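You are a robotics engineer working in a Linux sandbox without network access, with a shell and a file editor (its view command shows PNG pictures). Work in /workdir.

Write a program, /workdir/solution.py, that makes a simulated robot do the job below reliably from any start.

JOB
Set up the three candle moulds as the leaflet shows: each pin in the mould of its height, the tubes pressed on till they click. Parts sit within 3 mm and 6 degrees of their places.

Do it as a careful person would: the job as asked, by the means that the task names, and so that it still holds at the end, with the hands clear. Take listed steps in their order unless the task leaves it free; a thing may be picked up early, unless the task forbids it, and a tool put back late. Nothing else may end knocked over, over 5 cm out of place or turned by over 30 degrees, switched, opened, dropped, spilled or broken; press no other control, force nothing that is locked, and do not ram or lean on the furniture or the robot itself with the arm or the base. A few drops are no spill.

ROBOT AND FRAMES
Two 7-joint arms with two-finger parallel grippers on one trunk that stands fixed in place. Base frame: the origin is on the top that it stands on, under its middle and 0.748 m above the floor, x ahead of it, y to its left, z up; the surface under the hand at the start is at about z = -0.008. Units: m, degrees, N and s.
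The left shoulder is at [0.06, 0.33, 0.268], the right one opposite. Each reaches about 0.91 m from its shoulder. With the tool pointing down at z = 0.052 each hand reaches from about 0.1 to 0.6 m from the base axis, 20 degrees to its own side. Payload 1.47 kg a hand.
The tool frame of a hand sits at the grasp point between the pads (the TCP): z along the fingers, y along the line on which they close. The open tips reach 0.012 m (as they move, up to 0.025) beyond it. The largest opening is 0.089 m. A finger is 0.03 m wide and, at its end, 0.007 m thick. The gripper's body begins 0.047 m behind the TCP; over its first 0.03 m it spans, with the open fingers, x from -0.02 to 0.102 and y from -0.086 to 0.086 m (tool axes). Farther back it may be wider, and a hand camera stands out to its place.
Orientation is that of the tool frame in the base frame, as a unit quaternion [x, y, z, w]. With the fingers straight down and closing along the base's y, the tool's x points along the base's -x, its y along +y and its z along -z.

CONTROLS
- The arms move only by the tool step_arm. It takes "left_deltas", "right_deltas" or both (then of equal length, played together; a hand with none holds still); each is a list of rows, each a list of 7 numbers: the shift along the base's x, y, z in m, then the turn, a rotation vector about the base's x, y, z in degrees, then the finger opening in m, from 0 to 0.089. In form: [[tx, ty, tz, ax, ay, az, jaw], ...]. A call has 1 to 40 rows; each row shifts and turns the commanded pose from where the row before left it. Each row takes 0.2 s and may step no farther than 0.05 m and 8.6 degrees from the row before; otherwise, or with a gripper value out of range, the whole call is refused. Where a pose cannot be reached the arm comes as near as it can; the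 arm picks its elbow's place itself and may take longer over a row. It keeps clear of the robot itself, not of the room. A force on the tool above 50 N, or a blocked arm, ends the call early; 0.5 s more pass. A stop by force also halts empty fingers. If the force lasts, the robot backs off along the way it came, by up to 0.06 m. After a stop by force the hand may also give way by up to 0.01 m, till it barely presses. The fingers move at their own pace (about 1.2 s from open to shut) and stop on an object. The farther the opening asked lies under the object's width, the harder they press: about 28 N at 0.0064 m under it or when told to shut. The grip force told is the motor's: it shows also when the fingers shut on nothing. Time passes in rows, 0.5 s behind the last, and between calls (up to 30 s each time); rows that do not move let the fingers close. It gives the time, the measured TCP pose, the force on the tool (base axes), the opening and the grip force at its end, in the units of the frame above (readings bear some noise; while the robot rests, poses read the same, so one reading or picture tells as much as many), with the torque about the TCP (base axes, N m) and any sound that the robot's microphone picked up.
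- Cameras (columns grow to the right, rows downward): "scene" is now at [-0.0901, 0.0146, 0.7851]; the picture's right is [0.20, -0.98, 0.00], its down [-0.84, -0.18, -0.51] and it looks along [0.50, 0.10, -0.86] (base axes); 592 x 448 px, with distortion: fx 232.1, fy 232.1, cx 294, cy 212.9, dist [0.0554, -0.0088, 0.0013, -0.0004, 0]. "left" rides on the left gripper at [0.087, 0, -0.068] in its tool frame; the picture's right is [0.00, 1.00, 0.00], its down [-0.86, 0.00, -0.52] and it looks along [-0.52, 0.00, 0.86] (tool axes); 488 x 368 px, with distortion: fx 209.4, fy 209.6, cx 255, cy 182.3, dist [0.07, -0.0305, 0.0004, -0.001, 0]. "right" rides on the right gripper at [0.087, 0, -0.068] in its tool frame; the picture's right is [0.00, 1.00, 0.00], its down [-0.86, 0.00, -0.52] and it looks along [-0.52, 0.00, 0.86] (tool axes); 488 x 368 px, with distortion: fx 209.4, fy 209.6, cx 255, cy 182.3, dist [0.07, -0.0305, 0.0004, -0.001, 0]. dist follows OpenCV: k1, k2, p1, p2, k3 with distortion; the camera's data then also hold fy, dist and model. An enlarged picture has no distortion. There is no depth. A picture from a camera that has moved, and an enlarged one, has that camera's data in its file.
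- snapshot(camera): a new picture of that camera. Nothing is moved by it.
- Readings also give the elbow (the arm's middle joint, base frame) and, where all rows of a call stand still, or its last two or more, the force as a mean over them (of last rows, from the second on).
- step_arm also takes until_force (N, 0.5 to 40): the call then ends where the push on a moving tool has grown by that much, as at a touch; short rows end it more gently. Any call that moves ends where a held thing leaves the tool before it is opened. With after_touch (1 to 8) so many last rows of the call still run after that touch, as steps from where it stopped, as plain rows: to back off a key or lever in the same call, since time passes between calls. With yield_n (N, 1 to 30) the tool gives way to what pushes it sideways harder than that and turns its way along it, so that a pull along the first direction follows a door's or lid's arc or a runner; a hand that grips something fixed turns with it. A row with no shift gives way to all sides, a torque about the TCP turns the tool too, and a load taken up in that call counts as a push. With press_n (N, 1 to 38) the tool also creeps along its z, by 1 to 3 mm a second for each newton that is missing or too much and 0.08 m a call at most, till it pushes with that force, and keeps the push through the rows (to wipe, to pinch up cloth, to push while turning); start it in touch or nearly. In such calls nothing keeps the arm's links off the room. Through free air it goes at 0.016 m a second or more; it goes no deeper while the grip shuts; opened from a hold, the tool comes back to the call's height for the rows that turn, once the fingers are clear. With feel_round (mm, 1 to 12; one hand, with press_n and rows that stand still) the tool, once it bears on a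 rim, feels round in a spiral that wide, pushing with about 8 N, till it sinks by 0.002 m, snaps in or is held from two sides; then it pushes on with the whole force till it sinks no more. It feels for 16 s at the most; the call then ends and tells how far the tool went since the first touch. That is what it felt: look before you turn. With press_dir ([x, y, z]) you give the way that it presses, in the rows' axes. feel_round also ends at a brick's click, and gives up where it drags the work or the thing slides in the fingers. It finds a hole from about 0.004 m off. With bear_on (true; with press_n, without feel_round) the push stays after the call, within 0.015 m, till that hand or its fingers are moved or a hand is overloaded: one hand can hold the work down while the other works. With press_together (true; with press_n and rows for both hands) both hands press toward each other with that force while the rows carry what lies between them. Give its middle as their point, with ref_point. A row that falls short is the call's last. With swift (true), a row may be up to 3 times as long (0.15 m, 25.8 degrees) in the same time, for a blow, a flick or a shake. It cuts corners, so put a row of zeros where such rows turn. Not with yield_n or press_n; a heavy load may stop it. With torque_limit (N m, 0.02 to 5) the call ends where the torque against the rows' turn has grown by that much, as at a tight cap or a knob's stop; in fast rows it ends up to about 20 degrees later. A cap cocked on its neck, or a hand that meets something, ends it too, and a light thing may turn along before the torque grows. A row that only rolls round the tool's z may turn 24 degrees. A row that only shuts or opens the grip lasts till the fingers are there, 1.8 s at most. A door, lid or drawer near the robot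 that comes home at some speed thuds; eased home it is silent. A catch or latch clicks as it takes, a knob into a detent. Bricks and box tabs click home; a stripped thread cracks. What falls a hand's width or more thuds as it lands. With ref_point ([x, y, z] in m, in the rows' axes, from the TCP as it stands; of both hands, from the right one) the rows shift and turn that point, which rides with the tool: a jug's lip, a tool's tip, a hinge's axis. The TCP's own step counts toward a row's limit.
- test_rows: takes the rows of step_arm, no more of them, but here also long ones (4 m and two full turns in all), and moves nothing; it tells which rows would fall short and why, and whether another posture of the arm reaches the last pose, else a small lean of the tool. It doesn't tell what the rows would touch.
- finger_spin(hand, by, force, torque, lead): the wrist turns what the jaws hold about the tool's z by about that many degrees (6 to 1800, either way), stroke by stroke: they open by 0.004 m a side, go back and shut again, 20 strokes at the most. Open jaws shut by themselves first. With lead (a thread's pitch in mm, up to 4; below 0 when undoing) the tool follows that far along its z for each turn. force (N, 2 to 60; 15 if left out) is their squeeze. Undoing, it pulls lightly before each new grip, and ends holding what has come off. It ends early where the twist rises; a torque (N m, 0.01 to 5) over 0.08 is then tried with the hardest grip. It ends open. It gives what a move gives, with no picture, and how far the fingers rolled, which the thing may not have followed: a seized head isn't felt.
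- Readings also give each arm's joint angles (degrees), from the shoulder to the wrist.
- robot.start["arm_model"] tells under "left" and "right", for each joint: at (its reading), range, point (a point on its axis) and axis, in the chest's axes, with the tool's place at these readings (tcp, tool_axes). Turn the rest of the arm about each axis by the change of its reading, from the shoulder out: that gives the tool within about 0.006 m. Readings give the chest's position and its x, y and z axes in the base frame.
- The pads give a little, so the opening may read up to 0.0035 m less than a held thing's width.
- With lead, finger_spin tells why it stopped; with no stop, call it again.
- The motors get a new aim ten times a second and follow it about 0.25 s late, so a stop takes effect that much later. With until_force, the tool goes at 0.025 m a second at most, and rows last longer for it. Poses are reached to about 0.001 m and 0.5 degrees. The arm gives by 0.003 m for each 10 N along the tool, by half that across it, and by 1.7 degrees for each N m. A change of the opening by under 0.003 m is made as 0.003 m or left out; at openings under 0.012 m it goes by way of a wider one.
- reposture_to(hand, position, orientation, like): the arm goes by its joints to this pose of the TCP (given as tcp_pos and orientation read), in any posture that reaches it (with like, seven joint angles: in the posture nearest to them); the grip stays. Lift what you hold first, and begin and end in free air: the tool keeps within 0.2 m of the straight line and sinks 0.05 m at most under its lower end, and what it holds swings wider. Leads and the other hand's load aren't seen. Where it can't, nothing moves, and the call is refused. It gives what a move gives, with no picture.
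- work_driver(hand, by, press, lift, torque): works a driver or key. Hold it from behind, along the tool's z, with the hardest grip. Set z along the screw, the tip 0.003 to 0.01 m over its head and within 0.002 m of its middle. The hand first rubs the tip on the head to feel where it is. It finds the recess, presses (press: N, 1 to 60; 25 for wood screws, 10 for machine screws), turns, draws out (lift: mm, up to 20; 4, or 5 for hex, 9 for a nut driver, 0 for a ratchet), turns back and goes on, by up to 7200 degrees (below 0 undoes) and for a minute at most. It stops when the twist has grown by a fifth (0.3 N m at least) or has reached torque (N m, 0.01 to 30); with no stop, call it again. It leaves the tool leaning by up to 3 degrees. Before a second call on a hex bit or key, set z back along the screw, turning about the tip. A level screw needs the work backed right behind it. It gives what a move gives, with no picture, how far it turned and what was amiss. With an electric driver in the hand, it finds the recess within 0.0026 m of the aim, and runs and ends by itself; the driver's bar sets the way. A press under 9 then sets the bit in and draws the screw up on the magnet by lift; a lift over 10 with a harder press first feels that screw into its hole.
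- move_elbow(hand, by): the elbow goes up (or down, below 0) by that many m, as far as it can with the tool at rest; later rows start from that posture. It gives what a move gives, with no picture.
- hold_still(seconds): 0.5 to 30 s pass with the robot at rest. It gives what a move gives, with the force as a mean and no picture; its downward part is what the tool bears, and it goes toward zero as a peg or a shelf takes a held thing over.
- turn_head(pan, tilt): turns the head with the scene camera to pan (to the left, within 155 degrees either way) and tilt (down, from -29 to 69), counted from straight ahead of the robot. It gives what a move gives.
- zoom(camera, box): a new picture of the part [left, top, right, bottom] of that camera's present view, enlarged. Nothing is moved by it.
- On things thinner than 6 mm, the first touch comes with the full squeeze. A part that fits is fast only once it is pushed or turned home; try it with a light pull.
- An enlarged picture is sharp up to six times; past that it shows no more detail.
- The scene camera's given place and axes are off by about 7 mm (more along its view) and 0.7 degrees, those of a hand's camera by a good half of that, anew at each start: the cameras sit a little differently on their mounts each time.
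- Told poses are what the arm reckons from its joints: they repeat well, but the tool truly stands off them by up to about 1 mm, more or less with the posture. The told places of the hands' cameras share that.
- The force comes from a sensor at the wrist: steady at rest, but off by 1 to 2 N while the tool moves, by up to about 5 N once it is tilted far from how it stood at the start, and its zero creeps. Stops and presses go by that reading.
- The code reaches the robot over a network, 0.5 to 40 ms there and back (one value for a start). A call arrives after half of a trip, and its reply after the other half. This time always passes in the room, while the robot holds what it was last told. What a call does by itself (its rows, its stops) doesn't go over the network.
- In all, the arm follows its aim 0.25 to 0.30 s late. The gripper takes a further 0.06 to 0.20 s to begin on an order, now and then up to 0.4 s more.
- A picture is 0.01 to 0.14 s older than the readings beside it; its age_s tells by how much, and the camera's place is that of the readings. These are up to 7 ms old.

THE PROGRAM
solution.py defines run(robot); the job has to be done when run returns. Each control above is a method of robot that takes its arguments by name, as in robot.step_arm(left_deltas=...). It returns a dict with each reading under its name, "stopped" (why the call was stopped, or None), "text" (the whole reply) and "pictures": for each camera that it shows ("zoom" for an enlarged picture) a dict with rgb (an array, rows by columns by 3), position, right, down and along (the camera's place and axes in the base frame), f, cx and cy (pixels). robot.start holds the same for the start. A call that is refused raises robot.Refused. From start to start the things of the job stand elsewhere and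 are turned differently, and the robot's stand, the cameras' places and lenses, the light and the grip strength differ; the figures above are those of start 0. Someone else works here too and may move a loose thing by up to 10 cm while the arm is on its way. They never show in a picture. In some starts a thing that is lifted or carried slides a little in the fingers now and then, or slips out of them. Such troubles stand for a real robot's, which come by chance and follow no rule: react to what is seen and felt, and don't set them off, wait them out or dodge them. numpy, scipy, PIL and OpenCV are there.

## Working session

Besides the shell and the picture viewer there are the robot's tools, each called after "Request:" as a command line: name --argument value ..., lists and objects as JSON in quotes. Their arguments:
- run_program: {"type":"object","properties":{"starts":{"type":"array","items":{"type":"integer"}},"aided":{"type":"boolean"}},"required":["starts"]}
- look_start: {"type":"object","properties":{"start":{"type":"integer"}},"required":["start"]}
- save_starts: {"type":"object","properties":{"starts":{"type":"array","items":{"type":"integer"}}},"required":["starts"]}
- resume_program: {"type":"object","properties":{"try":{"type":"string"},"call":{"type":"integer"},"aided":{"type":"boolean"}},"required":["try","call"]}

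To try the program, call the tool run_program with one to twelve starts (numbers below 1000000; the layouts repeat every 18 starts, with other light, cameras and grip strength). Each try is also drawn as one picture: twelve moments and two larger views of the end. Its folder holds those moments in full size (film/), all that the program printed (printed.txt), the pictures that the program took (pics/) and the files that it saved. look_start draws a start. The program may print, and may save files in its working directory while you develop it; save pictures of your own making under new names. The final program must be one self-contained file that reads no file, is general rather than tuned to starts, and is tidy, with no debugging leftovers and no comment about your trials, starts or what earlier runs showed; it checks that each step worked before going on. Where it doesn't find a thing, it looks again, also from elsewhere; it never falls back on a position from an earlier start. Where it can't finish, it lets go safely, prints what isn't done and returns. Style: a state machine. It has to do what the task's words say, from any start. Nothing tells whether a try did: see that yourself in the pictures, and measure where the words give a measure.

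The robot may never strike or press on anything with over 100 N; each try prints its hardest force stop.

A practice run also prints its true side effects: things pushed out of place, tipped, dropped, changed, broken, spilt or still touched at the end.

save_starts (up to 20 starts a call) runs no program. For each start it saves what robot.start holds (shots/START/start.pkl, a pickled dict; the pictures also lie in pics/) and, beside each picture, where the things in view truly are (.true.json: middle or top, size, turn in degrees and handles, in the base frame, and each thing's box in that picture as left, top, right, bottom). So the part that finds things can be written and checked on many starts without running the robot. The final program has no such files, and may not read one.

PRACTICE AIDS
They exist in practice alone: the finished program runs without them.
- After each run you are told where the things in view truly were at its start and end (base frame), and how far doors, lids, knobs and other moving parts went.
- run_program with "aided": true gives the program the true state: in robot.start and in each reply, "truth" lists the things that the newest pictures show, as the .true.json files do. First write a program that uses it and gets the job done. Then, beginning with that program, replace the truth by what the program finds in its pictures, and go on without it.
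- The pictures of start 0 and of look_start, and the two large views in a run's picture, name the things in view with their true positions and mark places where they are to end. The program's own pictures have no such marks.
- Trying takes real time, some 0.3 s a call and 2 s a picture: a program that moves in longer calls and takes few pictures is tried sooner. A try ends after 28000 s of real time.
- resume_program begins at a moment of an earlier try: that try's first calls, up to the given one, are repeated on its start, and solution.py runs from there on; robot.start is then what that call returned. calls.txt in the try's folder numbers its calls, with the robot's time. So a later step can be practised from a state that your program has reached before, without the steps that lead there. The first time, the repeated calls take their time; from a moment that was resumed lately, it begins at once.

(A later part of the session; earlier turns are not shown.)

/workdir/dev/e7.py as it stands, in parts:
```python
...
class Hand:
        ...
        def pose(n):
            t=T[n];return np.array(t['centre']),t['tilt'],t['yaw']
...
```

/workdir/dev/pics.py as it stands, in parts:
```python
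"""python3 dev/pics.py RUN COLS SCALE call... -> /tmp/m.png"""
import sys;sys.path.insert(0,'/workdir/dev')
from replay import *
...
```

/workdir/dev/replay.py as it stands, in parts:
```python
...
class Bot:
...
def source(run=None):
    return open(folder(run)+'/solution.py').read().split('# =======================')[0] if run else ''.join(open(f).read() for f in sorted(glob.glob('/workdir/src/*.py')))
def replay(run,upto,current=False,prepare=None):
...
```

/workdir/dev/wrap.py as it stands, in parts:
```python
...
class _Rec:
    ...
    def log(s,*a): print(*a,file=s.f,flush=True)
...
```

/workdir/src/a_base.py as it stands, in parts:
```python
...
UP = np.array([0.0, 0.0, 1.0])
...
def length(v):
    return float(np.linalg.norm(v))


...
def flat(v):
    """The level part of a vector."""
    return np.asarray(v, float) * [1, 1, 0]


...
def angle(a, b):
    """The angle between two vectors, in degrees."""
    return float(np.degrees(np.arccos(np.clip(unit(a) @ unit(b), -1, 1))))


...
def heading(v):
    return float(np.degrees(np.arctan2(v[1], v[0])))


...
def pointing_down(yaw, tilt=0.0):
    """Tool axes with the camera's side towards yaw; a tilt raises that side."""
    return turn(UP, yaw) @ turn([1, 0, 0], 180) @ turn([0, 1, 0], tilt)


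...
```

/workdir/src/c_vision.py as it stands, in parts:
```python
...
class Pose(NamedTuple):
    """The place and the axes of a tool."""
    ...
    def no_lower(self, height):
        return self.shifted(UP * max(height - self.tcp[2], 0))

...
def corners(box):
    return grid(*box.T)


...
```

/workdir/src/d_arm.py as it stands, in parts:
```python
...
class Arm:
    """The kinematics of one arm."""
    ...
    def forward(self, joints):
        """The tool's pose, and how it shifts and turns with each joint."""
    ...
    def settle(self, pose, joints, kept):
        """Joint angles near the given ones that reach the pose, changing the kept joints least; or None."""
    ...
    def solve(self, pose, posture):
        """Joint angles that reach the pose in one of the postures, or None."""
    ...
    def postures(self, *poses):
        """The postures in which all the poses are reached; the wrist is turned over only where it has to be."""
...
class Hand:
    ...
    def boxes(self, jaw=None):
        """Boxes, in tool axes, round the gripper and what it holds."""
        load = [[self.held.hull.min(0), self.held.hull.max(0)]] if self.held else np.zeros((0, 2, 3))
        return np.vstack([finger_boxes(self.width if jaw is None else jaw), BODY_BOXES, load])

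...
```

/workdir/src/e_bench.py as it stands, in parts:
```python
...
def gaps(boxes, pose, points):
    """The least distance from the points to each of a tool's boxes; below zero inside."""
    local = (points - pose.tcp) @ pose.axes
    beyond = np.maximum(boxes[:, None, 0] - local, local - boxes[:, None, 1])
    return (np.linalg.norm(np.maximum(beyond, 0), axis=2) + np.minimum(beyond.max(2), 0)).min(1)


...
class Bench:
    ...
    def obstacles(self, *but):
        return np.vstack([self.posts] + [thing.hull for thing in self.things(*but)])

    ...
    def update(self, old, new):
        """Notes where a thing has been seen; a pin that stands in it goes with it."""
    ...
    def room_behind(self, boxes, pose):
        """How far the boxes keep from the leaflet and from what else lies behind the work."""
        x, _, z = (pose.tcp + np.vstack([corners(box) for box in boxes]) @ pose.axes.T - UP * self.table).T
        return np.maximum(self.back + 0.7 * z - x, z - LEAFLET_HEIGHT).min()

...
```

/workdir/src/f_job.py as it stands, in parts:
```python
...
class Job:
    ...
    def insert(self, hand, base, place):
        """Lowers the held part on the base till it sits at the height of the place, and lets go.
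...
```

Request:
run_program --starts '[55,56,57,58]' --aided true

```text
start 55: the program ran to its end; ended at 1108 s after 924 calls; force stops 0; side effects: none; picture: runs/016_start55/film.png
truly, at the start (base frame, m): mould plate middle [0.258, 0.038, 0.007], turned -159.0 degrees; small mould plug middle [0.397, 0.36, 0.013], turned -95.0 degrees; small centring cap middle [0.269, -0.299, 0.01], turned -94.0 degrees; medium mould plug middle [0.39, 0.282, 0.013], turned -95.0 degrees; medium centring cap middle [0.274, -0.216, 0.01], turned -94.0 degrees; large mould plug middle [0.405, 0.438, 0.013], turned -95.0 degrees; long wick pin middle [0.29, 0.369, 0.051], turned -95.0 degrees; large centring cap middle [0.279, -0.134, 0.01], turned -94.0 degrees; small mould tube middle [0.383, -0.281, 0.02], turned -44.0 degrees; medium mould tube middle [0.375, -0.14, 0.035], turned -94.0 degrees; large mould tube middle [0.37, -0.222, 0.043], turned -94.0 degrees; yellow t-shirt middle [0.555, -0.33, 0.033], its own corners (two of the hem, then the upper outer ends) [[0.456, -0.353, 0.002], [0.547, -0.364, 0.0], [0.617, -0.407, 0.003], [0.529, -0.232, 0.0]], the middle of its top edge [0.652, -0.297, 0.009], 23% lying open; leaflet middle [0.597, 0.11, 0.131], turned -93.0 degrees; tube tray middle [0.322, -0.219, 0.005], turned -94.0 degrees
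truly, at the end (base frame, m): mould plate middle [0.258, 0.038, 0.007], turned -159.0 degrees; small mould plug middle [0.345, 0.071, 0.019], turned -95.0 degrees; small centring cap middle [0.269, -0.298, 0.01], turned -139.0 degrees; medium mould plug middle [0.259, 0.039, 0.019], turned -99.0 degrees; medium centring cap middle [0.258, 0.04, 0.08], turned 23.0 degrees; large mould plug middle [0.172, 0.006, 0.019], turned 158.0 degrees; long wick pin middle [0.172, 0.006, 0.064], turned -82.0 degrees; large centring cap middle [0.172, 0.005, 0.095], turned -159.0 degrees; small mould tube middle [0.345, 0.071, 0.041], turned -19.0 degrees; medium mould tube middle [0.259, 0.039, 0.048], turned -3.0 degrees; large mould tube middle [0.172, 0.006, 0.056], turned -18.0 degrees; plug tray middle [0.352, 0.365, 0.009], turned -95.0 degrees; iron middle [0.164, 0.872, 0.217], turned -95.0 degrees; creased cotton square middle [0.516, 0.842, 0.139], its own corners [[0.35, 1.005, 0.14], [0.323, 0.74, 0.139], [0.665, 0.694, 0.142], [0.692, 0.959, 0.14]], 100% lying open; tube tray middle [0.322, -0.219, 0.005], turned -94.0 degrees; yellow t-shirt middle [0.555, -0.33, 0.033], its own corners (two of the hem, then the upper outer ends) [[0.456, -0.353, 0.002], [0.547, -0.364, 0.0], [0.617, -0.407, 0.003], [0.529, -0.232, 0.0]], the middle of its top edge [0.652, -0.297, 0.009], 23% lying open
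[131] Setback in VERIFY: the large plug is not in its place.
[261] Setback in PICK: the large tube is not where it was.
[393] Setback in MOUNT: the right hand has no clear way to [0.3 0.1 0.2].
[470] Setback in MOUNT: the large cap does not go home.
[521] Setback in MOUNT: the right hand has no clear way to [0.3 0.1 0.2].
[596] Setback in MOUNT: the large cap does not go home.
[644] Setback in MOUNT: the right hand has no clear way to [0.3 0.1 0.2].
[699] Setback in MOUNT: the large cap does not go home.
[747] Setback in MOUNT: the right hand has no clear way to [0.3 0.1 0.2].
[835] Setback in MOUNT: the right hand has no clear way to [0.3 0.1 0.2].
[884] Setback in MOUNT: the right hand has no clear way to [0.3 0.1 0.2].
[923] Not done: small cap.

start 56: the program ran to its end; ended at 842 s after 718 calls; force stops 0; side effects: none; picture: runs/016_start56/film.png
truly, at the start (base frame, m): mould plate middle [0.354, 0.087, -0.001], turned -30.0 degrees; small mould plug middle [0.356, 0.367, 0.006], turned -98.0 degrees; short wick pin middle [0.245, 0.313, 0.027], turned -98.0 degrees; small centring cap middle [0.472, -0.238, 0.002], turned 4.0 degrees; medium mould plug middle [0.345, 0.292, 0.006], turned -98.0 degrees; medium centring cap middle [0.386, -0.243, 0.002], turned 4.0 degrees; large mould plug middle [0.366, 0.442, 0.006], turned -98.0 degrees; long wick pin middle [0.253, 0.38, 0.042], turned -98.0 degrees; large centring cap middle [0.3, -0.249, 0.002], turned 4.0 degrees; small mould tube middle [0.395, -0.338, 0.008], turned 14.0 degrees; medium mould tube middle [0.294, -0.155, 0.027], turned 4.0 degrees; large mould tube middle [0.391, -0.178, 0.018], turned 89.0 degrees; tube tray middle [0.383, -0.196, -0.003], turned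 4.0 degrees; yellow t-shirt middle [0.632, -0.28, 0.025], its own corners (two of the hem, then the upper outer ends) [[0.537, -0.316, -0.005], [0.629, -0.315, -0.007], [0.704, -0.348, -0.005], [0.594, -0.186, -0.008]], the middle of its top edge [0.725, -0.235, 0.002], 23% lying open; leaflet middle [0.62, 0.224, 0.124], turned -88.0 degrees
truly, at the end (base frame, m): mould plate middle [0.354, 0.087, -0.001], turned -30.0 degrees; small mould plug middle [0.278, 0.131, 0.015], turned -98.0 degrees; short wick pin middle [0.244, 0.311, 0.027], turned -175.0 degrees; small centring cap middle [0.472, -0.238, 0.002], turned 4.0 degrees; medium mould plug middle [0.355, 0.087, 0.011], turned -97.0 degrees; medium centring cap middle [0.355, 0.087, 0.07], turned -29.0 degrees; large mould plug middle [0.431, 0.042, 0.015], turned 127.0 degrees; long wick pin middle [0.255, 0.376, 0.042], turned -103.0 degrees; large centring cap middle [0.3, -0.249, 0.002], turned 4.0 degrees; small mould tube middle [0.395, -0.338, 0.008], turned 14.0 degrees; medium mould tube middle [0.355, 0.087, 0.04], turned 4.0 degrees; large mould tube middle [0.38, -0.176, 0.018], turned 172.0 degrees; plug tray middle [0.312, 0.372, 0.001], turned -98.0 degrees; iron middle [0.089, 0.861, 0.203], turned -87.0 degrees; creased cotton square middle [0.441, 0.877, 0.132], its own corners [[0.256, 1.017, 0.133], [0.264, 0.751, 0.132], [0.609, 0.75, 0.135], [0.601, 1.016, 0.132]], 100% lying open; ironing board middle [0.438, 0.878, -0.31], turned 3.0 degrees
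[170] Setback in MOUNT: the left hand has no clear way to [0.3 0.1 0.1].
[236] Setback in MOUNT: the left hand has no clear way to [0.4 0.  0.1].
[282] Setback in MOUNT: the left hand has no clear way to [0.3 0.1 0.1].
[294] Setback in PICK: this is not the large pin.
[340] Setback in MOUNT: the left hand has no clear way to [0.3 0.1 0.1].
[379] Setback in MOUNT: the left hand has no clear way to [0.4 0.  0.1].
[427] Setback in MOUNT: the left hand has no clear way to [0.3 0.1 0.1].
[465] Setback in MOUNT: the left hand has no clear way to [0.4 0.  0.1].
[514] Setback in MOUNT: the left hand has no clear way to [0.3 0.1 0.1].
[527] Setback in PICK: this is not the large pin.
[576] Setback in MOUNT: the left hand has no clear way to [0.3 0.1 0.1].
[616] Setback in MOUNT: the left hand has no clear way to [0.4 0.  0.1].
[639] Setback in LET_GO: the left hand has no clear way to [0.3 0.5 0.1].
[706] Setback in VERIFY: the small plug is not in its place.
[717] Not done: small plug, small pin, large pin, small tube, large tube, small cap, large cap.

start 57: the program ran to its end; ended at 1009 s after 1005 calls; force stops 0; side effects: none; picture: runs/016_start57/film.png
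truly, at the start (base frame, m): mould plate middle [0.254, 0.099, 0.006], turned -49.0 degrees; small mould plug middle [0.364, 0.371, 0.012], turned -96.0 degrees; small centring cap middle [0.229, -0.302, 0.008], turned -95.0 degrees; medium mould plug middle [0.356, 0.294, 0.012], turned -96.0 degrees; medium centring cap middle [0.236, -0.22, 0.008], turned -95.0 degrees; large mould plug middle [0.372, 0.447, 0.012], turned -96.0 degrees; long wick pin middle [0.262, 0.381, 0.049], turned -96.0 degrees; large centring cap middle [0.243, -0.138, 0.008], turned -95.0 degrees; small mould tube middle [0.295, -0.286, 0.018], turned -29.0 degrees; medium mould tube middle [0.341, -0.146, 0.034], turned -95.0 degrees; large mould tube middle [0.334, -0.228, 0.041], turned -95.0 degrees; yellow t-shirt middle [0.525, -0.336, 0.032], its own corners (two of the hem, then the upper outer ends) [[0.426, -0.359, 0.001], [0.517, -0.371, -0.001], [0.587, -0.413, 0.002], [0.499, -0.238, -0.001]], the middle of its top edge [0.622, -0.304, 0.008], 23% lying open; leaflet middle [0.564, 0.143, 0.13], turned -92.0 degrees; tube tray middle [0.285, -0.224, 0.003], turned -95.0 degrees
truly, at the end (base frame, m): mould plate middle [0.254, 0.099, 0.006], turned -49.0 degrees; small mould plug middle [0.364, 0.371, 0.012], turned 145.0 degrees; small centring cap middle [0.229, -0.302, 0.008], turned -95.0 degrees; medium mould plug middle [0.254, 0.1, 0.018], turned -111.0 degrees; medium centring cap middle [0.236, -0.22, 0.008], turned 176.0 degrees; large mould plug middle [0.313, 0.032, 0.018], turned -81.0 degrees; long wick pin middle [0.315, 0.036, 0.062], turned -110.0 degrees; large centring cap middle [0.313, 0.031, 0.092], turned -48.0 degrees; small mould tube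 middle [0.292, -0.288, 0.018], turned -138.0 degrees; medium mould tube middle [0.254, 0.1, 0.047], turned -152.0 degrees; large mould tube middle [0.313, 0.032, 0.054], turned -110.0 degrees; plug tray middle [0.321, 0.376, 0.007], turned -96.0 degrees; iron middle [0.137, 0.867, 0.213], turned -95.0 degrees; creased cotton square middle [0.489, 0.836, 0.138], its own corners [[0.324, 0.999, 0.139], [0.296, 0.735, 0.138], [0.638, 0.688, 0.141], [0.666, 0.953, 0.139]], 100% lying open; yellow t-shirt middle [0.525, -0.336, 0.032], its own corners (two of the hem, then the upper outer ends) [[0.426, -0.359, 0.001], [0.517, -0.371, -0.001], [0.587, -0.413, 0.002], [0.499, -0.238, -0.001]], the middle of its top edge [0.622, -0.304, 0.008], 23% lying open; tube tray middle [0.285, -0.224, 0.003], turned -95.0 degrees
[66] Setback in PICK: the fingers did not get round the medium plug.
[125] Setback in MOUNT: the left hand has no clear way to [0.2 0.2 0.1].
[212] Setback in MOUNT: the left hand has no clear way to [0.2 0.2 0.1].
[219] Setback in PICK: the medium plug is not where it was.
[285] Setback in MOUNT: the left hand has no clear way to [0.2 0.2 0.1].
[349] Setback in MOUNT: the left hand has no clear way to [0.2 0.2 0.1].
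[413] Setback in MOUNT: the left hand has no clear way to [0.2 0.2 0.1].
[477] Setback in MOUNT: the left hand has no clear way to [0.2 0.2 0.1].
[509] Setback in VERIFY: the medium plug is not in its place.
[565] Setback in PICK: this is not the large pin.
[710] Setback in MOUNT: the right hand has no clear way to [0.3 0.1 0.2].
[795] Setback in MOUNT: the right hand has no clear way to [0.3 0.1 0.2].
[840] Setback in MOUNT: the right hand has no clear way to [0.3 0.1 0.2].
[890] Setback in MOUNT: the right hand has no clear way to [0.3 0.1 0.2].
[940] Setback in MOUNT: the right hand has no clear way to [0.3 0.1 0.2].
[989] Setback in MOUNT: the right hand has no clear way to [0.3 0.1 0.2].
[1004] Not done: small plug, small pin, small tube, small cap, medium cap.

start 58: the program ran to its end; ended at 958 s after 691 calls; force stops 1, the hardest at 50 N; side effects: none; picture: runs/016_start58/film.png
truly, at the start (base frame, m): mould plate middle [0.312, 0.196, 0.0], turned -143.0 degrees; small mould plug middle [0.375, 0.442, 0.006], turned -91.0 degrees; small centring cap middle [0.271, -0.246, 0.002], turned -91.0 degrees; medium mould plug middle [0.374, 0.369, 0.006], turned -91.0 degrees; medium centring cap middle [0.273, -0.161, 0.002], turned -91.0 degrees; large mould plug middle [0.377, 0.515, 0.006], turned -91.0 degrees; large centring cap middle [0.275, -0.076, 0.002], turned -91.0 degrees; small mould tube middle [0.341, -0.222, 0.012], turned 86.0 degrees; medium mould tube middle [0.368, -0.078, 0.026], turned -91.0 degrees; large mould tube middle [0.367, -0.151, 0.017], turned 18.0 degrees; leaflet middle [0.585, 0.088, 0.125], turned -87.0 degrees; tube tray middle [0.32, -0.162, -0.003], turned -91.0 degrees; yellow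 t-shirt middle [0.566, -0.258, 0.026], its own corners (two of the hem, then the upper outer ends) [[0.469, -0.288, -0.005], [0.561, -0.293, -0.006], [0.633, -0.331, -0.004], [0.534, -0.162, -0.007]], the middle of its top edge [0.662, -0.22, 0.003], 23% lying open; plug tray middle [0.333, 0.443, 0.001], turned -91.0 degrees
truly, at the end (base frame, m): mould plate middle [0.312, 0.196, 0.0], turned -143.0 degrees; small mould plug middle [0.382, 0.247, 0.011], turned -167.0 degrees; small centring cap middle [0.382, 0.247, 0.054], turned -143.0 degrees; medium mould plug middle [0.312, 0.196, 0.011], turned -91.0 degrees; medium centring cap middle [0.312, 0.196, 0.068], turned 36.0 degrees; large mould plug middle [0.243, 0.144, 0.011], turned -61.0 degrees; long wick pin middle [0.243, 0.144, 0.053], turned -91.0 degrees; large centring cap middle [0.243, 0.144, 0.082], turned -143.0 degrees; small mould tube middle [0.382, 0.247, 0.032], turned -14.0 degrees; medium mould tube middle [0.312, 0.196, 0.039], turned -106.0 degrees; large mould tube middle [0.243, 0.144, 0.046], turned -94.0 degrees; plug tray middle [0.333, 0.443, 0.001], turned -91.0 degrees; iron middle [0.104, 0.918, 0.211], turned -91.0 degrees; creased cotton square middle [0.457, 0.909, 0.133], its own corners [[0.282, 1.062, 0.134], [0.271, 0.796, 0.132], [0.615, 0.771, 0.135], [0.626, 1.037, 0.133]], 100% lying open
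truly, parts that move: iron heat dial turns from 0 (shut) to 270 (open) degrees: 0 at the start, 0 to 0 on the way, 0 at the end
[159] Setback in PICK: the medium pin slipped out of the left hand.
[189] Setback in VERIFY: the large pin is not in its place.
[210] Setback in VERIFY: the large pin is not in its place.
[479] Setback in MOUNT: the medium cap does not go home.
[539] Setback in MOUNT: the large cap does not go home.
[601] Setback in MOUNT: the medium cap does not go home.
[690] All three moulds are set up.
```

```bash
cd /workdir && cat > dev/noway.py <<'EOF'
import sys;sys.path.insert(0,'/workdir/dev')
from replay import *
def prep(G):
    f=G['Job'].cross;globals().update({k:v for k,v in G.items() if k[0]!='_'})
    def g(job,hand,goal,*later):
        try: return f(job,hand,goal,*later)
        except OutOfReach:
            arm=hand.arm;D=lambda j:None if j is None else np.degrees(j).round().astype(int).tolist()
            print('#',hand.robot.n,hand.side,'from',hand.pose.tcp*1e3,D(hand.joints),'to',goal.tcp*1e3,'yaw',round(heading(goal.axes[:,0])),'r',round(length(flat(goal.tcp-arm.shoulder)),3),'back',job.bench.back)
            for p in arm.postures(goal,*later):
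              for h in np.arange(min(hand.pose.tcp[2],goal.tcp[2]),.42,.05):
                e=arm.settle(hand.pose.no_lower(h),hand.joints,np.zeros(7)),arm.solve(goal.no_lower(h),p)
                o=''
                if all(x is not None for x in e):
                    P=[arm.forward(j)[0] for j in np.linspace(*e,28)];b=hand.boxes();B=job.bench;ob=B.obstacles();ends=np.vstack([corners(x) for x in b])
                    g_=[gaps(b,q,ob) for q in P];i=np.unravel_index(np.argmin(g_),np.shape(g_))
                    o='floor %.0f behind %.0f gap %.0f at %s'%(1e3*min(q.tcp[2]+(ends@q.axes[2]).min() for q in P),1e3*min(B.room_behind(b,q) for q in P),1e3*np.min(g_),list(map(int,i)))
                print('  %.3f'%h,D(e[0]),D(e[1]),o)
            raise
    G['Job'].cross=g;G['print']=lambda *a:0
replay(sys.argv[1],int(sys.argv[2]),prepare=prep)
EOF
(python3 dev/noway.py 016_start55 394 > /tmp/o1 & python3 dev/noway.py 016_start56 171 >/tmp/o2; python3 dev/noway.py 016_start57 126 >/tmp/o3; wait); cat /tmp/o1 /tmp/o2 /tmp/o3
```

```text
# 393 right from [ 268.7 -297.6  335.2] [80, -37, -39, 123, 158, -88, -102] to [345.2  68.9 160.3] yaw -30 r 0.49 back 0.4249896484468523
  0.160 [80, -37, -39, 123, 158, -88, -102] [54, 8, 0, 119, 0, 53, 85] floor 132 behind 101 gap 48 at [27, 11]
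  0.210 [80, -37, -39, 123, 158, -88, -102] [54, 5, 0, 114, 0, 61, 85] floor 182 behind 136 gap 98 at [27, 11]
  0.260 [80, -37, -39, 123, 158, -88, -102] [54, 3, 0, 108, 0, 69, 85] floor 232 behind 171 gap 144 at [27, 11]
  0.310 [80, -37, -39, 123, 158, -88, -102] [54, 2, 0, 101, 0, 77, 85] floor 282 behind 195 gap 156 at [0, 11]
  0.360 None [54, 3, 0, 92, 0, 85, 85] 
  0.410 None [54, 5, 0, 81, 0, 94, 85] 
# 170 left from [245.8 313.1 343.4] [62, -36, -30, 125, 163, -88, 158] to [277.4 131.6 123.3] yaw -60 r 0.294 back 0.49216622737662163
  0.123 [62, -36, -30, 125, 163, -88, 158] [42, -26, 0, 160, 0, 46, -18] floor 56 behind 190 gap 31 at [27, 11]
  0.173 [62, -36, -30, 125, 163, -88, 158] [42, -32, 0, 155, 0, 57, -18] floor 106 behind 209 gap 80 at [27, 11]
  0.223 [62, -36, -30, 125, 163, -88, 158] [42, -35, 0, 149, 0, 66, -18] floor 156 behind 221 gap 130 at [27, 11]
  0.273 [62, -36, -30, 125, 163, -88, 158] [42, -36, 0, 142, 0, 75, -18] floor 206 behind 230 gap 137 at [0, 11]
  0.323 [62, -36, -30, 125, 163, -88, 158] [42, -36, 0, 133, 0, 83, -18] floor 256 behind 238 gap 137 at [0, 11]
  0.373 None [42, -35, 0, 124, 0, 91, -18] 
# 125 left from [439.3  35.6 316.1] [24, -26, 10, 149, -47, 7, 34] to [193.7 167.   77.7] yaw -135 r 0.211 back 0.3928470455028819
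  0.078 [24, -26, 10, 149, -47, 7, 34] [129, -16, -67, 152, 155, -37, 127] floor 43 behind 55 gap 71 at [27, 3]
  0.128 [24, -26, 10, 149, -47, 7, 34] [117, -23, -52, 149, 155, -48, 129] floor 93 behind 86 gap 71 at [27, 3]
  0.178 [24, -26, 10, 149, -47, 7, 34] [115, -30, -46, 145, 155, -59, 131] floor 142 behind 121 gap 72 at [27, 3]
  0.228 [24, -26, 10, 149, -47, 7, 34] [117, -35, -43, 140, 155, -69, 133] floor 191 behind 127 gap 92 at [27, 3]
  0.278 [24, -26, 10, 149, -47, 7, 34] [121, -38, -41, 133, 155, -79, 136] floor 240 behind 127 gap 128 at [27, 11]
  0.328 [27, -27, 8, 148, -44, 9, 31] [126, -40, -40, 125, 155, -88, 139] floor 287 behind 135 gap 152 at [27, 11]
  0.378 [37, -30, 2, 143, -37, 18, 23] None 
  0.078 [24, -26, 10, 149, -47, 7, 34] [-27, -16, 68, 152, -155, -37, 64] floor 43 behind 127 gap 43 at [22, 9]
  0.128 [24, -26, 10, 149, -47, 7, 34] [-15, -23, 53, 149, -155, -48, 63] floor 92 behind 127 gap 38 at [22, 9]
  0.178 [24, -26, 10, 149, -47, 7, 34] [-13, -30, 47, 145, -155, -59, 61] floor 140 behind 127 gap 50 at [23, 9]
  0.228 [24, -26, 10, 149, -47, 7, 34] [-15, -35, 43, 140, -155, -69, 58] floor 187 behind 127 gap 87 at [23, 9]
  0.278 [24, -26, 10, 149, -47, 7, 34] [-20, -38, 42, 133, -155, -79, 55] floor 232 behind 127 gap 128 at [27, 11]
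  0.328 [27, -27, 8, 148, -44, 9, 31] [-25, -40, 40, 125, -155, -88, 52] floor 280 behind 135 gap 152 at [27, 11]
  0.378 [37, -30, 2, 143, -37, 18, 23] None 
```

```bash
cd /workdir && cat > dev/L <<'EOF'
#!/bin/sh
# dev/L RUN FROM TO : log lines between two call numbers
awk -v a=$2 -v b=$3 '{if($1 ~ /^#/){n=substr($1,2)+0} if(n>=a&&n<=b&&!($2=="zoom"&&NF==3))print}' $(ls -d /workdir/runs/*$1 | tail -1)/log.txt | sed 's/  */ /g; s/\[ /[/g; s/, / /g' | cut -c1-${4:-170}
EOF
chmod +x dev/L; dev/L 016_start57 92 125; dev/L 016_start56 138 150; grep -h "repo" runs/016_start5[5-8]/log.txt | grep -v REFUSED | awk -F'[][]' '{print $1,$4}' | awk '{h=$3; f=($9>100||$9<-100); if(h in l && f!=l[h]) print p[h]," -> ",$0; l[h]=f; p[h]=$5" "$6" "$7" "$8" "$9" "$10" "$11}' | sed 's/  */ /g' | head -60
```

```text
 #92 159.4 l step [473.5 175.9 266.2] yaw 47 F [-0.9 0.7 0.0] w 26.0/15 
 #93 REFUSED reposture_to [0.194 0.167 0.267] [120. -37. -42. 134. 155. -77. 136.] it found no way there; nothing moved
 #94 REFUSED reposture_to [0.454 0.152 0.332] [73. -33. -23. 145. 102. -32. 80.] it found no way there; nothing moved
 #95 160.3 l step [473.7 175.8 291.6] yaw 47 F [-0.4 0.3 0.1] w 26.0/15 
 #96 REFUSED reposture_to [0.194 0.167 0.292] [122. -39. -41. 131. 155. -81. 137.] it found no way there; nothing moved
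 #97 REFUSED reposture_to [0.463 0.148 0.378] [72. -35. -21. 142. 99. -32. 83.] it found no way there; nothing moved
 #98 161.1 l step [473.8 175.6 317.6] yaw 47 F [-0.6 0.3 0.1] w 26.0/15 
 #99 REFUSED reposture_to [0.194 0.167 0.317] [125. -40. -41. 127. 155. -86. 138.] it found no way there; nothing moved
 #100 REFUSED reposture_to [0.469 0.144 0.424] [71. -37. -20. 139. 97. -31. 86.] it found no way there; nothing moved
 #101 REFUSED reposture_to [0.194 0.167 0.078] [-27. -16. 68. 152. -155. -37. 64.] it found no way there; nothing moved
 #102 164.0 l repo [438.7 35.7 265.4] yaw -58 [-5 -25 34 151 -59 -7 49] F [-0.3 0.1 0.3] w 26.0/15 
 #103 REFUSED reposture_to [0.194 0.167 0.078] [-27. -16. 68. 152. -155. -37. 64.] it found no way there; nothing moved
 #104 REFUSED reposture_to [0.194 0.167 0.092] [-22. -18. 62. 151. -155. -40. 64.] it found no way there; nothing moved
 #105 REFUSED reposture_to [0.298 0.019 0.153] [-14. -21. 48. 151. -107. -24. 57.] it found no way there; nothing moved
 #106 REFUSED reposture_to [0.194 0.167 0.117] [-17. -22. 55. 150. -155. -46. 63.] it found no way there; nothing moved
 #107 REFUSED reposture_to [0.296 0.012 0.172] [-11. -23. 45. 150. -107. -26. 56.] it found no way there; nothing moved
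 #108 REFUSED reposture_to [0.194 0.167 0.142] [-14. -25. 50. 148. -155. -51. 62.] it found no way there; nothing moved
 #109 REFUSED reposture_to [0.294 0.007 0.191] [-10. -25. 42. 150. -107. -29. 56.] it found no way there; nothing moved
 #110 REFUSED reposture_to [0.194 0.167 0.167] [-13. -28. 47. 146. -155. -57. 61.] it found no way there; nothing moved
 #111 REFUSED reposture_to [0.294 0.002 0.208] [-9. -27. 41. 149. -107. -32. 55.] it found no way there; nothing moved
 #112 REFUSED reposture_to [0.194 0.167 0.192] [-14. -31. 45. 144. -155. -62. 60.] it found no way there; nothing moved
 #113 REFUSED reposture_to [0.294 -0.002 0.225] [-9. -28. 40. 147. -107. -34. 55.] it found no way there; nothing moved
 #114 REFUSED reposture_to [0.194 0.167 0.217] [-15. -34. 44. 141. -155. -67. 59.] it found no way there; nothing moved
 #115 REFUSED reposture_to [0.295 -0.006 0.242] [-10. -29. 39. 146. -107. -37. 54.] it found no way there; nothing moved
 #116 REFUSED reposture_to [0.194 0.167 0.242] [-16. -36. 43. 138. -155. -72. 57.] it found no way there; nothing moved
 #117 REFUSED reposture_to [0.297 -0.008 0.259] [-11. -30. 39. 144. -107. -39. 53.] it found no way there; nothing moved
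 #118 REFUSED reposture_to [0.194 0.167 0.267] [-19. -38. 42. 134. -155. -77. 56.] it found no way there; nothing moved
 #119 REFUSED reposture_to [0.299 -0.011 0.276] [-12. -31. 38. 143. -107. -42. 52.] it found no way there; nothing moved
 #120 165.7 l step [439. 35.2 291.8] yaw -58 F [-0.7 0.2 -0.3] w 26.0/15 
 #121 REFUSED reposture_to [0.194 0.167 0.292] [-21. -39. 41. 131. -155. -81. 54.] it found no way there; nothing moved
 #122 REFUSED reposture_to [0.306 -0.025 0.331] [-3. -32. 30. 141. -104. -40. 48.] it found no way there; nothing moved
 #123 166.6 l step [439.3 35.6 316.1] yaw -58 F [-0.5 0.2 -0.2] w 26.0/15 
 #124 REFUSED reposture_to [0.194 0.167 0.317] [-24. -40. 41. 127. -155. -86. 53.] it found no way there; nothing moved
 #125 REFUSED reposture_to [0.311 -0.035 0.381] [0. -33. 25. 138. -101. -40. 43.] it found no way there; nothing moved
PRINT Setback in MOUNT: the left hand has no clear way to [0.2 0.2 0.1].
== LET_GO ('plug' 0) t 166.6 cpu 35
 #138 233.0 l step? [245.3 313.2 62.1] yaw -60 F [-0.2 0.1 -0.8] w 24.1/0 
 #139 234.3 l step [245.5 313.2 62.1] yaw -60 F [-0.4 0.3 0.0] w 4.0/25 
 #140 235.5 l step [245.9 313.2 92.8] yaw -60 F [-0.1 0.0 -0.7] w 4.0/25 
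== MOUNT ('pin' 0) t 235.5 cpu 36
 #141 236.4 l step [245.6 313.6 117.4] yaw -60 F [-0.1 0.4 -0.7] w 4.0/25 
 #142 REFUSED reposture_to [0.277 0.132 0.123] [42. -26. 0. 160. -0. 46. -18.] it found no way there; nothing moved
 #143 REFUSED reposture_to [0.453 0.162 0.205] [53. -25. -23. 157. 78. -0. 70.] it found no way there; nothing moved
 #144 237.3 l step [245.8 313.5 143.3] yaw -60 F [-0.3 0.0 -0.5] w 4.0/25 
 #145 REFUSED reposture_to [0.277 0.132 0.143] [42. -28. 0. 158. -0. 50. -18.] it found no way there; nothing moved
 #146 REFUSED reposture_to [0.464 0.155 0.245] [52. -28. -21. 155. 79. -1. 70.] it found no way there; nothing moved
 #147 238.2 l step [245.6 313.7 167.2] yaw -60 F [0.3 0.2 -0.8] w 4.0/26 
 #148 REFUSED reposture_to [0.277 0.132 0.168] [42. -31. 0. 156. -0. 55. -18.] it found no way there; nothing moved
 #149 REFUSED reposture_to [0.473 0.148 0.288] [51. -31. -19. 153. 79. -1. 70.] it found no way there; nothing moved
 #150 239.0 l step [245.6 313.9 193.6] yaw -60 F [0.0 0.2 -0.9] w 4.0/25 
71 -16 0 147 0 49 16 -> #352 549.1 r repo 75 -25 -52 148 154 -51 -117
89 -17 -69 152 154 -37 -78 -> #398 583.4 r repo 27 -42 1 167 1 55 8
42 -33 0 155 0 58 12 -> #477 696.2 r repo -53 -23 48 148 -158 -50 -152
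-68 -14 67 152 -157 -36 -140 -> #548 732.9 r repo 41 -28 1 159 1 50 21
40 -32 2 155 1 57 101 -> #603 812.4 r repo 76 -26 -52 148 154 -52 -156
76 -26 -52 148 154 -52 -156 -> #649 847.7 r repo 42 -28 0 159 0 49 -69
40 -32 1 155 1 57 41 -> #706 921.0 r repo 70 -23 -48 148 158 -49 139
70 -23 -48 148 158 -49 139 -> #752 958.3 r repo 43 -28 -1 159 -1 49 -127
68 -16 3 147 1 49 121 -> #794 1016.0 r repo 76 -26 -52 148 154 -52 -156
-68 -13 67 151 -159 -36 -138 -> #911 1093.2 r repo 52 13 2 121 -1 46 115
38 14 0 128 0 39 -72 -> #130 217.8 l repo 67 -35 -42 150 154 -60 -146
60 -33 -37 149 158 -60 159 -> #178 259.5 l repo -30 -49 0 162 0 66 -10
43 -9 -4 143 -1 46 -160 -> #201 297.8 l repo 47 -34 -42 144 156 -64 12
50 -35 -43 144 154 -65 -136 -> #296 384.1 l repo -46 -50 -5 140 7 94 65
19 -50 4 141 -8 95 -64 -> #302 395.7 l repo 67 -34 -41 150 154 -60 -146
50 -35 -43 144 154 -65 -136 -> #352 444.7 l repo -13 -30 2 147 0 -58 -10
-13 -30 2 147 0 -58 -10 -> #353 448.4 l repo -77 -27 48 151 -154 -51 115
66 -34 -41 150 155 -60 -116 -> #391 486.7 l repo 6 -29 3 152 0 -52 -12
6 -29 3 152 0 -52 -12 -> #392 490.5 l repo -56 -24 47 155 -154 -45 90
51 -36 -43 145 154 -65 -135 -> #529 634.0 l repo -47 -50 -5 140 7 95 65
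19 -51 4 141 -7 95 -64 -> #535 644.2 l repo 65 -34 -40 150 155 -60 -132
45 -24 -46 150 157 -50 137 -> #640 725.2 l repo -45 -36 0 137 0 79 45
49 1 6 131 0 48 -39 -> #670 698.0 r repo 97 -26 -50 149 154 -51 -124
110 -16 -68 153 154 -36 -56 -> #715 730.1 r repo 45 -36 1 164 1 51 25
47 0 8 131 0 49 -76 -> #755 783.8 r repo -34 -26 51 149 -154 -51 107
93 -28 -44 146 157 -58 125 -> #994 996.9 r repo 72 8 -6 125 1 47 -55
```

```bash
cd /workdir && cat > dev/repo.py <<'EOF'
import sys;sys.path.insert(0,'/workdir/dev')
from replay import *
exec(source())
rows=[]
for run in sys.argv[1:]:
    b=Bot(run,0);arms={s:Arm(b.start,s) for s in('left','right')};last=b.start
    for n,(m,k,r) in enumerate(b.calls,1):
        if m=='reposture_to':
            h=k['hand'];q0=np.array(last[h+'_joint angles']);q1=np.array(k['like']);ok=not isinstance(r,str)
            if not ok or abs(q0[4]-q1[4])>45:
                P=[arms[h].forward(j)[0] for j in np.radians(np.linspace(q0,q1,21))];T=np.array([p.tcp for p in P]);d=T[-1]-T[0]
                t=np.clip((T-T[0])@d/(d@d+1e-9),0,1);dev=np.linalg.norm(T-T[0]-t[:,None]*d,axis=1).max()
                rows.append((run[-2:],n,h[0],ok,last[h+'_gripper_force']>5,q0,q1,dev,min(T[0,2],T[-1,2])-T[:,2].min(),[angle(p.axes[:,2],-UP) for p in P],np.abs(np.array(r[h+'_joint angles'])-q1).max() if ok else 0,(r['time_s']-last['time_s']) if ok else 0,T[[0,-1],2]))
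        if not isinstance(r,str) and 'left_joint angles' in r: last=r
pickle.dump(rows,open('/tmp/repo.pkl','wb'))
prev=None
for s,n,h,ok,held,q0,q1,dev,sink,tilt,off,dt,z in rows:
    if not ok and prev and not prev[0] and n-prev[1]<=2 and prev[2]>=2: prev=(ok,n,prev[2]+1);continue
    prev=(ok,n,prev[2]+1 if prev and not prev[0] and not ok and n-prev[1]<=2 else 1)
    print(s,n,h,'ok ' if ok else 'REF','H' if held else '-',*q0.round().astype(int),'>',*q1.round().astype(int),'| dev %.0f sink %.0f tilt %.0f/%.0f/%.0f'%(dev*1e3,sink*1e3,tilt[0],max(tilt),tilt[-1]),'off %.0f t %.1f'%(off,dt) if ok else '')
EOF
python3 dev/repo.py 015_start54 016_start55 016_start56 016_start57 > /tmp/o; wc -l /tmp/o; grep "ok  H\|REF -" /tmp/o | head -40; echo; grep "ok  -" /tmp/o | head -12; echo; grep "REF H" /tmp/o | head -14
```

```text
155 /tmp/o
54 390 r ok  H 18 -10 3 149 1 41 -104 > 50 -11 -9 152 81 31 60 | dev 7 sink 0 tilt 1/45/45 off 3 t 4.6
54 404 l ok  H 72 -29 -39 160 53 26 -13 > 40 -46 0 157 0 69 55 | dev 53 sink 0 tilt 47/47/0 off 1 t 2.2
55 295 l ok  H 135 -29 -78 146 57 2 -9 > 42 -12 0 140 0 52 103 | dev 75 sink 0 tilt 48/49/0 off 1 t 3.2
56 351 l REF - 50 -35 -43 144 154 -65 -136 > -76 -26 48 150 -155 -51 117 | dev 497 sink 0 tilt 0/121/0 
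56 390 l REF - 66 -34 -41 150 155 -60 -116 > -55 -24 47 155 -155 -45 92 | dev 477 sink 0 tilt 0/109/0 
57 78 l ok  H -7 -22 -1 159 0 43 -142 > 56 -22 -28 154 77 -1 -7 | dev 16 sink 0 tilt 0/46/46 off 1 t 4.3
57 102 l ok  H 17 -33 1 151 39 23 33 > -5 -25 34 151 -58 -7 49 | dev 36 sink 0 tilt 46/54/53 off 1 t 2.9
57 126 l ok  H 24 -26 10 149 -47 7 34 > -8 -20 0 159 0 41 -98 | dev 78 sink 0 tilt 53/53/0 off 1 t 3.6
57 165 l ok  H -6 -22 -1 158 -1 44 -142 > 56 -22 -28 154 77 -1 -7 | dev 16 sink 0 tilt 0/46/46 off 2 t 4.2
57 189 l ok  H 18 -34 1 151 40 23 32 > -4 -25 34 151 -58 -7 48 | dev 37 sink 0 tilt 47/55/54 off 3 t 2.9
57 213 l ok  H 23 -26 12 149 -46 5 34 > -8 -16 0 161 0 36 -128 | dev 79 sink 0 tilt 54/54/0 off 2 t 4.1
57 238 l ok  H -6 -22 -2 158 -1 44 -142 > 56 -22 -28 154 77 -1 -7 | dev 15 sink 0 tilt 0/46/46 off 2 t 4.2
57 262 l ok  H 18 -33 1 151 39 23 33 > -4 -25 33 151 -58 -8 48 | dev 37 sink 0 tilt 46/55/53 off 1 t 3.0
57 286 l ok  H 24 -26 10 149 -47 6 34 > -8 -21 0 159 0 42 -98 | dev 80 sink 0 tilt 53/53/0 off 1 t 3.7
57 302 l ok  H -6 -22 -2 158 -1 44 -142 > 56 -22 -28 154 77 -1 -7 | dev 15 sink 0 tilt 0/46/46 off 2 t 4.2
57 326 l ok  H 18 -33 1 151 39 22 33 > -5 -25 34 151 -58 -7 48 | dev 37 sink 0 tilt 46/55/53 off 1 t 2.9
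57 350 l ok  H 25 -26 10 149 -47 6 34 > -8 -21 0 159 0 41 -98 | dev 79 sink 0 tilt 53/53/0 off 1 t 3.8
57 366 l ok  H -5 -22 -2 158 -1 44 -142 > 56 -22 -29 154 77 -1 -7 | dev 15 sink 0 tilt 0/46/46 off 2 t 4.3
57 390 l ok  H 18 -33 0 151 39 23 33 > -4 -25 33 151 -58 -7 48 | dev 37 sink 0 tilt 46/54/53 off 0 t 2.9
57 414 l ok  H 25 -26 9 149 -47 6 34 > -8 -21 0 159 0 41 -98 | dev 79 sink 0 tilt 53/53/0 off 1 t 3.7
57 430 l ok  H -6 -22 -2 158 -1 43 -142 > 56 -22 -28 154 77 -1 -7 | dev 16 sink 0 tilt 0/46/46 off 1 t 4.2
57 454 l ok  H 18 -33 1 151 39 23 33 > -5 -25 34 151 -58 -7 48 | dev 37 sink 0 tilt 46/54/53 off 0 t 3.0
57 478 l ok  H 25 -26 9 149 -47 6 34 > -8 -20 0 159 0 41 -98 | dev 79 sink 0 tilt 53/53/0 off 1 t 3.7

54 106 l ok  - 31 -10 1 157 -1 33 -103 > -9 21 50 126 155 -42 33 | dev 168 sink 4 tilt 1/34/0 off 0 t 4.2
54 109 l ok  - -21 10 59 120 170 -56 18 > -25 -15 0 142 0 53 95 | dev 260 sink 6 tilt 0/52/0 off 0 t 4.1
54 164 l ok  - 24 -10 3 129 1 61 101 > -14 28 58 95 155 -71 14 | dev 266 sink 6 tilt 0/61/0 off 2 t 5.0
54 168 l ok  - -11 30 54 100 154 -64 16 > -34 -36 0 155 0 61 101 | dev 307 sink 2 tilt 0/56/0 off 1 t 4.4
54 188 l ok  - -8 -44 5 171 2 54 115 > 51 -27 -55 136 155 -63 41 | dev 234 sink 0 tilt 2/60/0 off 1 t 4.2
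54 228 l ok  - 117 -22 -64 140 155 -53 101 > 40 -42 0 165 0 56 -40 | dev 238 sink 3 tilt 0/57/0 off 0 t 4.0
54 264 r ok  - -45 -36 0 137 0 79 45 > -44 24 56 114 155 -55 28 | dev 300 sink 0 tilt 0/58/0 off 1 t 4.5
54 280 r ok  - -50 17 63 102 164 -71 17 > 33 -8 0 122 0 67 -147 | dev 289 sink 8 tilt 0/65/0 off 4 t 4.5
54 403 r ok  - 37 -29 -9 158 57 42 77 > -45 -36 0 137 0 79 45 | dev 101 sink 0 tilt 45/45/0 off 0 t 2.7
54 427 l ok  - 66 -42 5 137 -8 90 -70 > 118 -21 -65 140 155 -52 41 | dev 266 sink 0 tilt 12/71/0 off 2 t 7.6
54 436 l ok  - 132 -18 -80 144 153 -43 43 > 40 -41 0 166 0 56 115 | dev 209 sink 2 tilt 0/53/0 off 0 t 4.8
54 482 r ok  - -44 -36 0 137 0 79 45 > -44 24 56 114 155 -55 23 | dev 300 sink 0 tilt 0/58/0 off 0 t 4.3

54 198 l REF H 56 -22 -64 141 154 -52 40 > 40 -41 0 165 0 57 -110 | dev 268 sink 3 tilt 0/57/0 
54 200 l REF H 54 -25 -60 139 154 -57 40 > 40 -43 0 162 0 61 -110 | dev 285 sink 3 tilt 0/61/0 
54 494 r REF H -48 17 60 104 163 -68 17 > -1 -18 0 135 0 64 149 | dev 268 sink 6 tilt 0/62/0 
54 496 r REF H -49 16 61 101 164 -72 16 > -1 -19 0 131 0 68 149 | dev 283 sink 7 tilt 0/66/0 
55 362 r REF H 90 -21 -67 152 149 -41 -102 > 54 8 0 119 0 53 85 | dev 227 sink 0 tilt 0/49/0 
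55 363 r REF H 90 -21 -67 152 149 -41 -102 > 72 -6 -34 135 75 6 -9 | dev 101 sink 0 tilt 0/49/49 
55 487 r REF H -61 -13 61 151 -161 -37 -151 > 54 8 0 119 0 53 99 | dev 213 sink 0 tilt 0/47/0 
55 488 r REF H -61 -13 61 151 -161 -37 -151 > -3 -2 31 135 -80 8 -26 | dev 30 sink 0 tilt 0/47/47 
55 613 r REF H 96 -30 -70 154 139 -45 -149 > 54 8 0 119 0 53 25 | dev 232 sink 0 tilt 0/53/0 
55 614 r REF H 96 -30 -70 154 139 -45 -149 > 75 -11 -35 136 70 4 -62 | dev 98 sink 0 tilt 0/53/52 
55 716 r REF H 83 -17 -64 152 155 -38 145 > 54 8 0 119 0 53 -21 | dev 227 sink 0 tilt 0/48/0 
55 717 r REF H 83 -17 -64 152 155 -38 145 > 69 -4 -32 135 78 7 62 | dev 103 sink 0 tilt 0/48/48 
55 804 r REF H 96 -30 -70 154 139 -45 -150 > 54 8 0 119 0 53 25 | dev 233 sink 0 tilt 0/52/0 
55 805 r REF H 96 -30 -70 154 139 -45 -150 > 75 -11 -35 136 70 4 -62 | dev 98 sink 0 tilt 0/52/52 
```

```bash
cd /workdir && cat > /tmp/t.py <<'EOF'
import sys;sys.path.insert(0,'/workdir/dev')
from replay import *
exec(source())
from scipy.spatial.transform import Slerp
out=[]
for run in ('015_start54','016_start55','016_start56','016_start57','016_start58'):
    b=Bot(run,0);arms={s:Arm(b.start,s) for s in('left','right')};last=b.start
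    for n,(m,k,r) in enumerate(b.calls,1):
        if m=='reposture_to' and last[k['hand']+'_gripper_force']>5 and last[k['hand']+'_grip_width']>.002:
            h=k['hand'];q0=np.array(last[h+'_joint angles']);q1=np.array(k['like']);ok=not isinstance(r,str)
            P=[arms[h].forward(j)[0] for j in np.radians(np.linspace(q0,q1,21))]
            g=np.array([p.axes[2] for p in P])  # up in tool axes
            ex=max(angle(x,g[0])+angle(x,g[-1]) for x in g)-angle(g[0],g[-1])
            S=Slerp([0,20],Rotation.from_matrix([P[0].axes,P[-1].axes]))(range(21)).as_matrix()
            out.append((ok,ex,max(angle(p.axes[:,2],s[:,2]) for p,s in zip(P,S)),max(angle(p.axes[2],s[2]) for p,s in zip(P,S)),max(abs(q0[4]),abs(q1[4])),min(abs(q0[4]),abs(q1[4])),np.abs(q0-q1).max(),abs(q0[5]-q1[5]),int(run[-2:]),n))
        if not isinstance(r,str) and 'left_joint angles' in r: last=r
out=np.array(out)
for ok in (1,0):
    o=out[out[:,0]==ok];print(len(o));print(np.percentile(o[:,1:-2],[0,5,50,95,100],axis=0))
o=out[out[:,0]==0];print(o[np.argsort(o[:,1])[:5]])
o=out[out[:,0]==1];print(o[np.argsort(-o[:,1])[:8]])
arm=arms['left']
for q5 in (0,40,60,80,100,120,155):
  for z in (.04,.17):
    ok=[]
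    for r in np.arange(.12,.73,.01):
        pose=Pose(flat(arm.shoulder)+[r,0,z],pointing_down(0))
        for s in (1,-1):
            j=arm.settle(pose,np.radians([s*40,-20,-s*40,160,q5,40 if q5<90 else -40,0]),np.array([0,0,0,0,30,0,0]))
            if j is not None and abs(np.degrees(j[4])-q5)<6: ok.append((round(r,2),np.degrees(j).round().astype(int).tolist()));break
    print(q5,z,ok[:1],ok[-1:])
EOF
python3 /tmp/t.py | sed 's/np.float64//g'
```

```text
121
[[  0.    0.    0.    0.    0.   17.    0. ]
 [  0.    0.    0.    0.1   0.   29.1   0.1]
 [  0.3   0.2   0.3   1.5   0.1  66.4   9.6]
 [ 41.5  24.1  51.8 158.6 155.2 266.6  50.2]
 [ 43.6  28.9  61.3 165.2 155.2 322.7  52. ]]
767
[[  0.2   1.9   2.1  97.1   0.   48.2   0.6]
 [  1.9   3.3   3.3 105.2   0.   48.9  20.3]
 [ 46.9  31.5  33.1 155.3  57.4 112.5  71.5]
 [173.5  88.8 112.8 162.8  81.2 257.4 163.4]
 [354.2 177.3 177.2 165.8 155.3 318.1 178.1]]
[[  0.    0.2  15.   12.8 156.1  78.   78.1  61.6  56.  409. ]
 [  0.    0.2  15.1  12.9 156.8  78.4  78.4  61.9  56.  264. ]
 [  0.    0.2  15.2  12.8 157.   78.5  78.5  61.9  56.  322. ]
 [  0.    0.3  13.9  12.1 155.1  77.5  77.6  56.5  56.  406. ]
 [  0.    0.3  14.1  12.2 155.3  77.7  77.6  57.1  56.  319. ]]
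[[  1.   43.6  12.7  49.8  85.4   0.1 222.8   8.6  58.  345. ]
 [  1.   42.   28.8  61.3  77.3   0.6 135.3  45.   57.  165. ]
 [  1.   41.8  28.9  61.1  77.1   1.  135.1  44.9  57.  238. ]
 [  1.   41.8  28.7  61.3  77.2   0.9 135.1  44.9  57.  302. ]
 [  1.   41.8  28.5  61.   77.4   0.5 135.3  44.6  57.   78. ]
 [  1.   41.8  28.6  61.   77.1   1.1 134.9  44.6  57.  430. ]
 [  1.   41.5  28.7  60.7  76.9   1.4 134.8  44.7  57.  366. ]
 [  1.   36.3  19.8  51.8  81.5   1.4 164.5   9.8  54.  390. ]]
0 0.04 [((0.23), [0, -24, 0, 177, 0, 27, 0])] [((0.72), [0, 71, 0, 37, 0, 73, 0])]
0 0.17 [((0.12), [0, -90, 0, 177, 0, 93, 0])] [((0.7), [0, 57, 0, 40, 0, 83, 0])]
40 0.04 [((0.22), [-29, -31, 43, 177, 40, 34, -25])] [((0.72), [12, 76, -40, 35, 40, 78, -10])]
40 0.17 [((0.14), [-60, -105, 38, 171, 40, 112, -54])] [((0.7), [15, 63, -46, 38, 40, 88, -12])]
60 0.04 [((0.21), [-42, -46, 63, 176, 60, 47, -38])] [((0.72), [15, 81, -61, 33, 60, 83, -13])]
60 0.17 [((0.23), [-84, -105, 52, 157, 60, 118, -64])] [((0.7), [18, 69, -68, 37, 60, 94, -15])]
80 0.04 [((0.19), [-49, -83, 80, 178, 80, 84, -47])] [((0.72), [16, 86, -81, 32, 80, 89, -15])]
80 0.17 [((0.37), [-108, -108, 57, 134, 80, 126, -60])] [((0.7), [20, 75, -88, 36, 80, 101, -17])]
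100 0.04 [((0.14), [101, -83, -80, 178, 100, -84, -81])] [((0.72), [16, 91, -101, 32, 100, 95, -15])]
100 0.17 [((0.7), [19, 82, -108, 36, 100, 107, -17])] [((0.7), [19, 82, -108, 36, 100, 107, -17])]
120 0.04 [((0.13), [88, -46, -63, 176, 120, -47, -96])] [((0.57), [-14, 79, 61, 39, 120, -81, -160])]
120 0.17 [((0.28), [110, -69, -68, 139, 120, -88, -107])] [((0.52), [151, -64, -105, 66, 120, -89, -147])]
155 0.04 [((0.12), [50, -19, -36, 171, 155, -27, -142])] [((0.5), [165, -51, -153, 79, 155, -56, -163])]
155 0.17 [((0.12), [60, -50, -30, 162, 155, -66, -130])] [((0.49), [159, -41, -143, 76, 155, -71, -163])]
```

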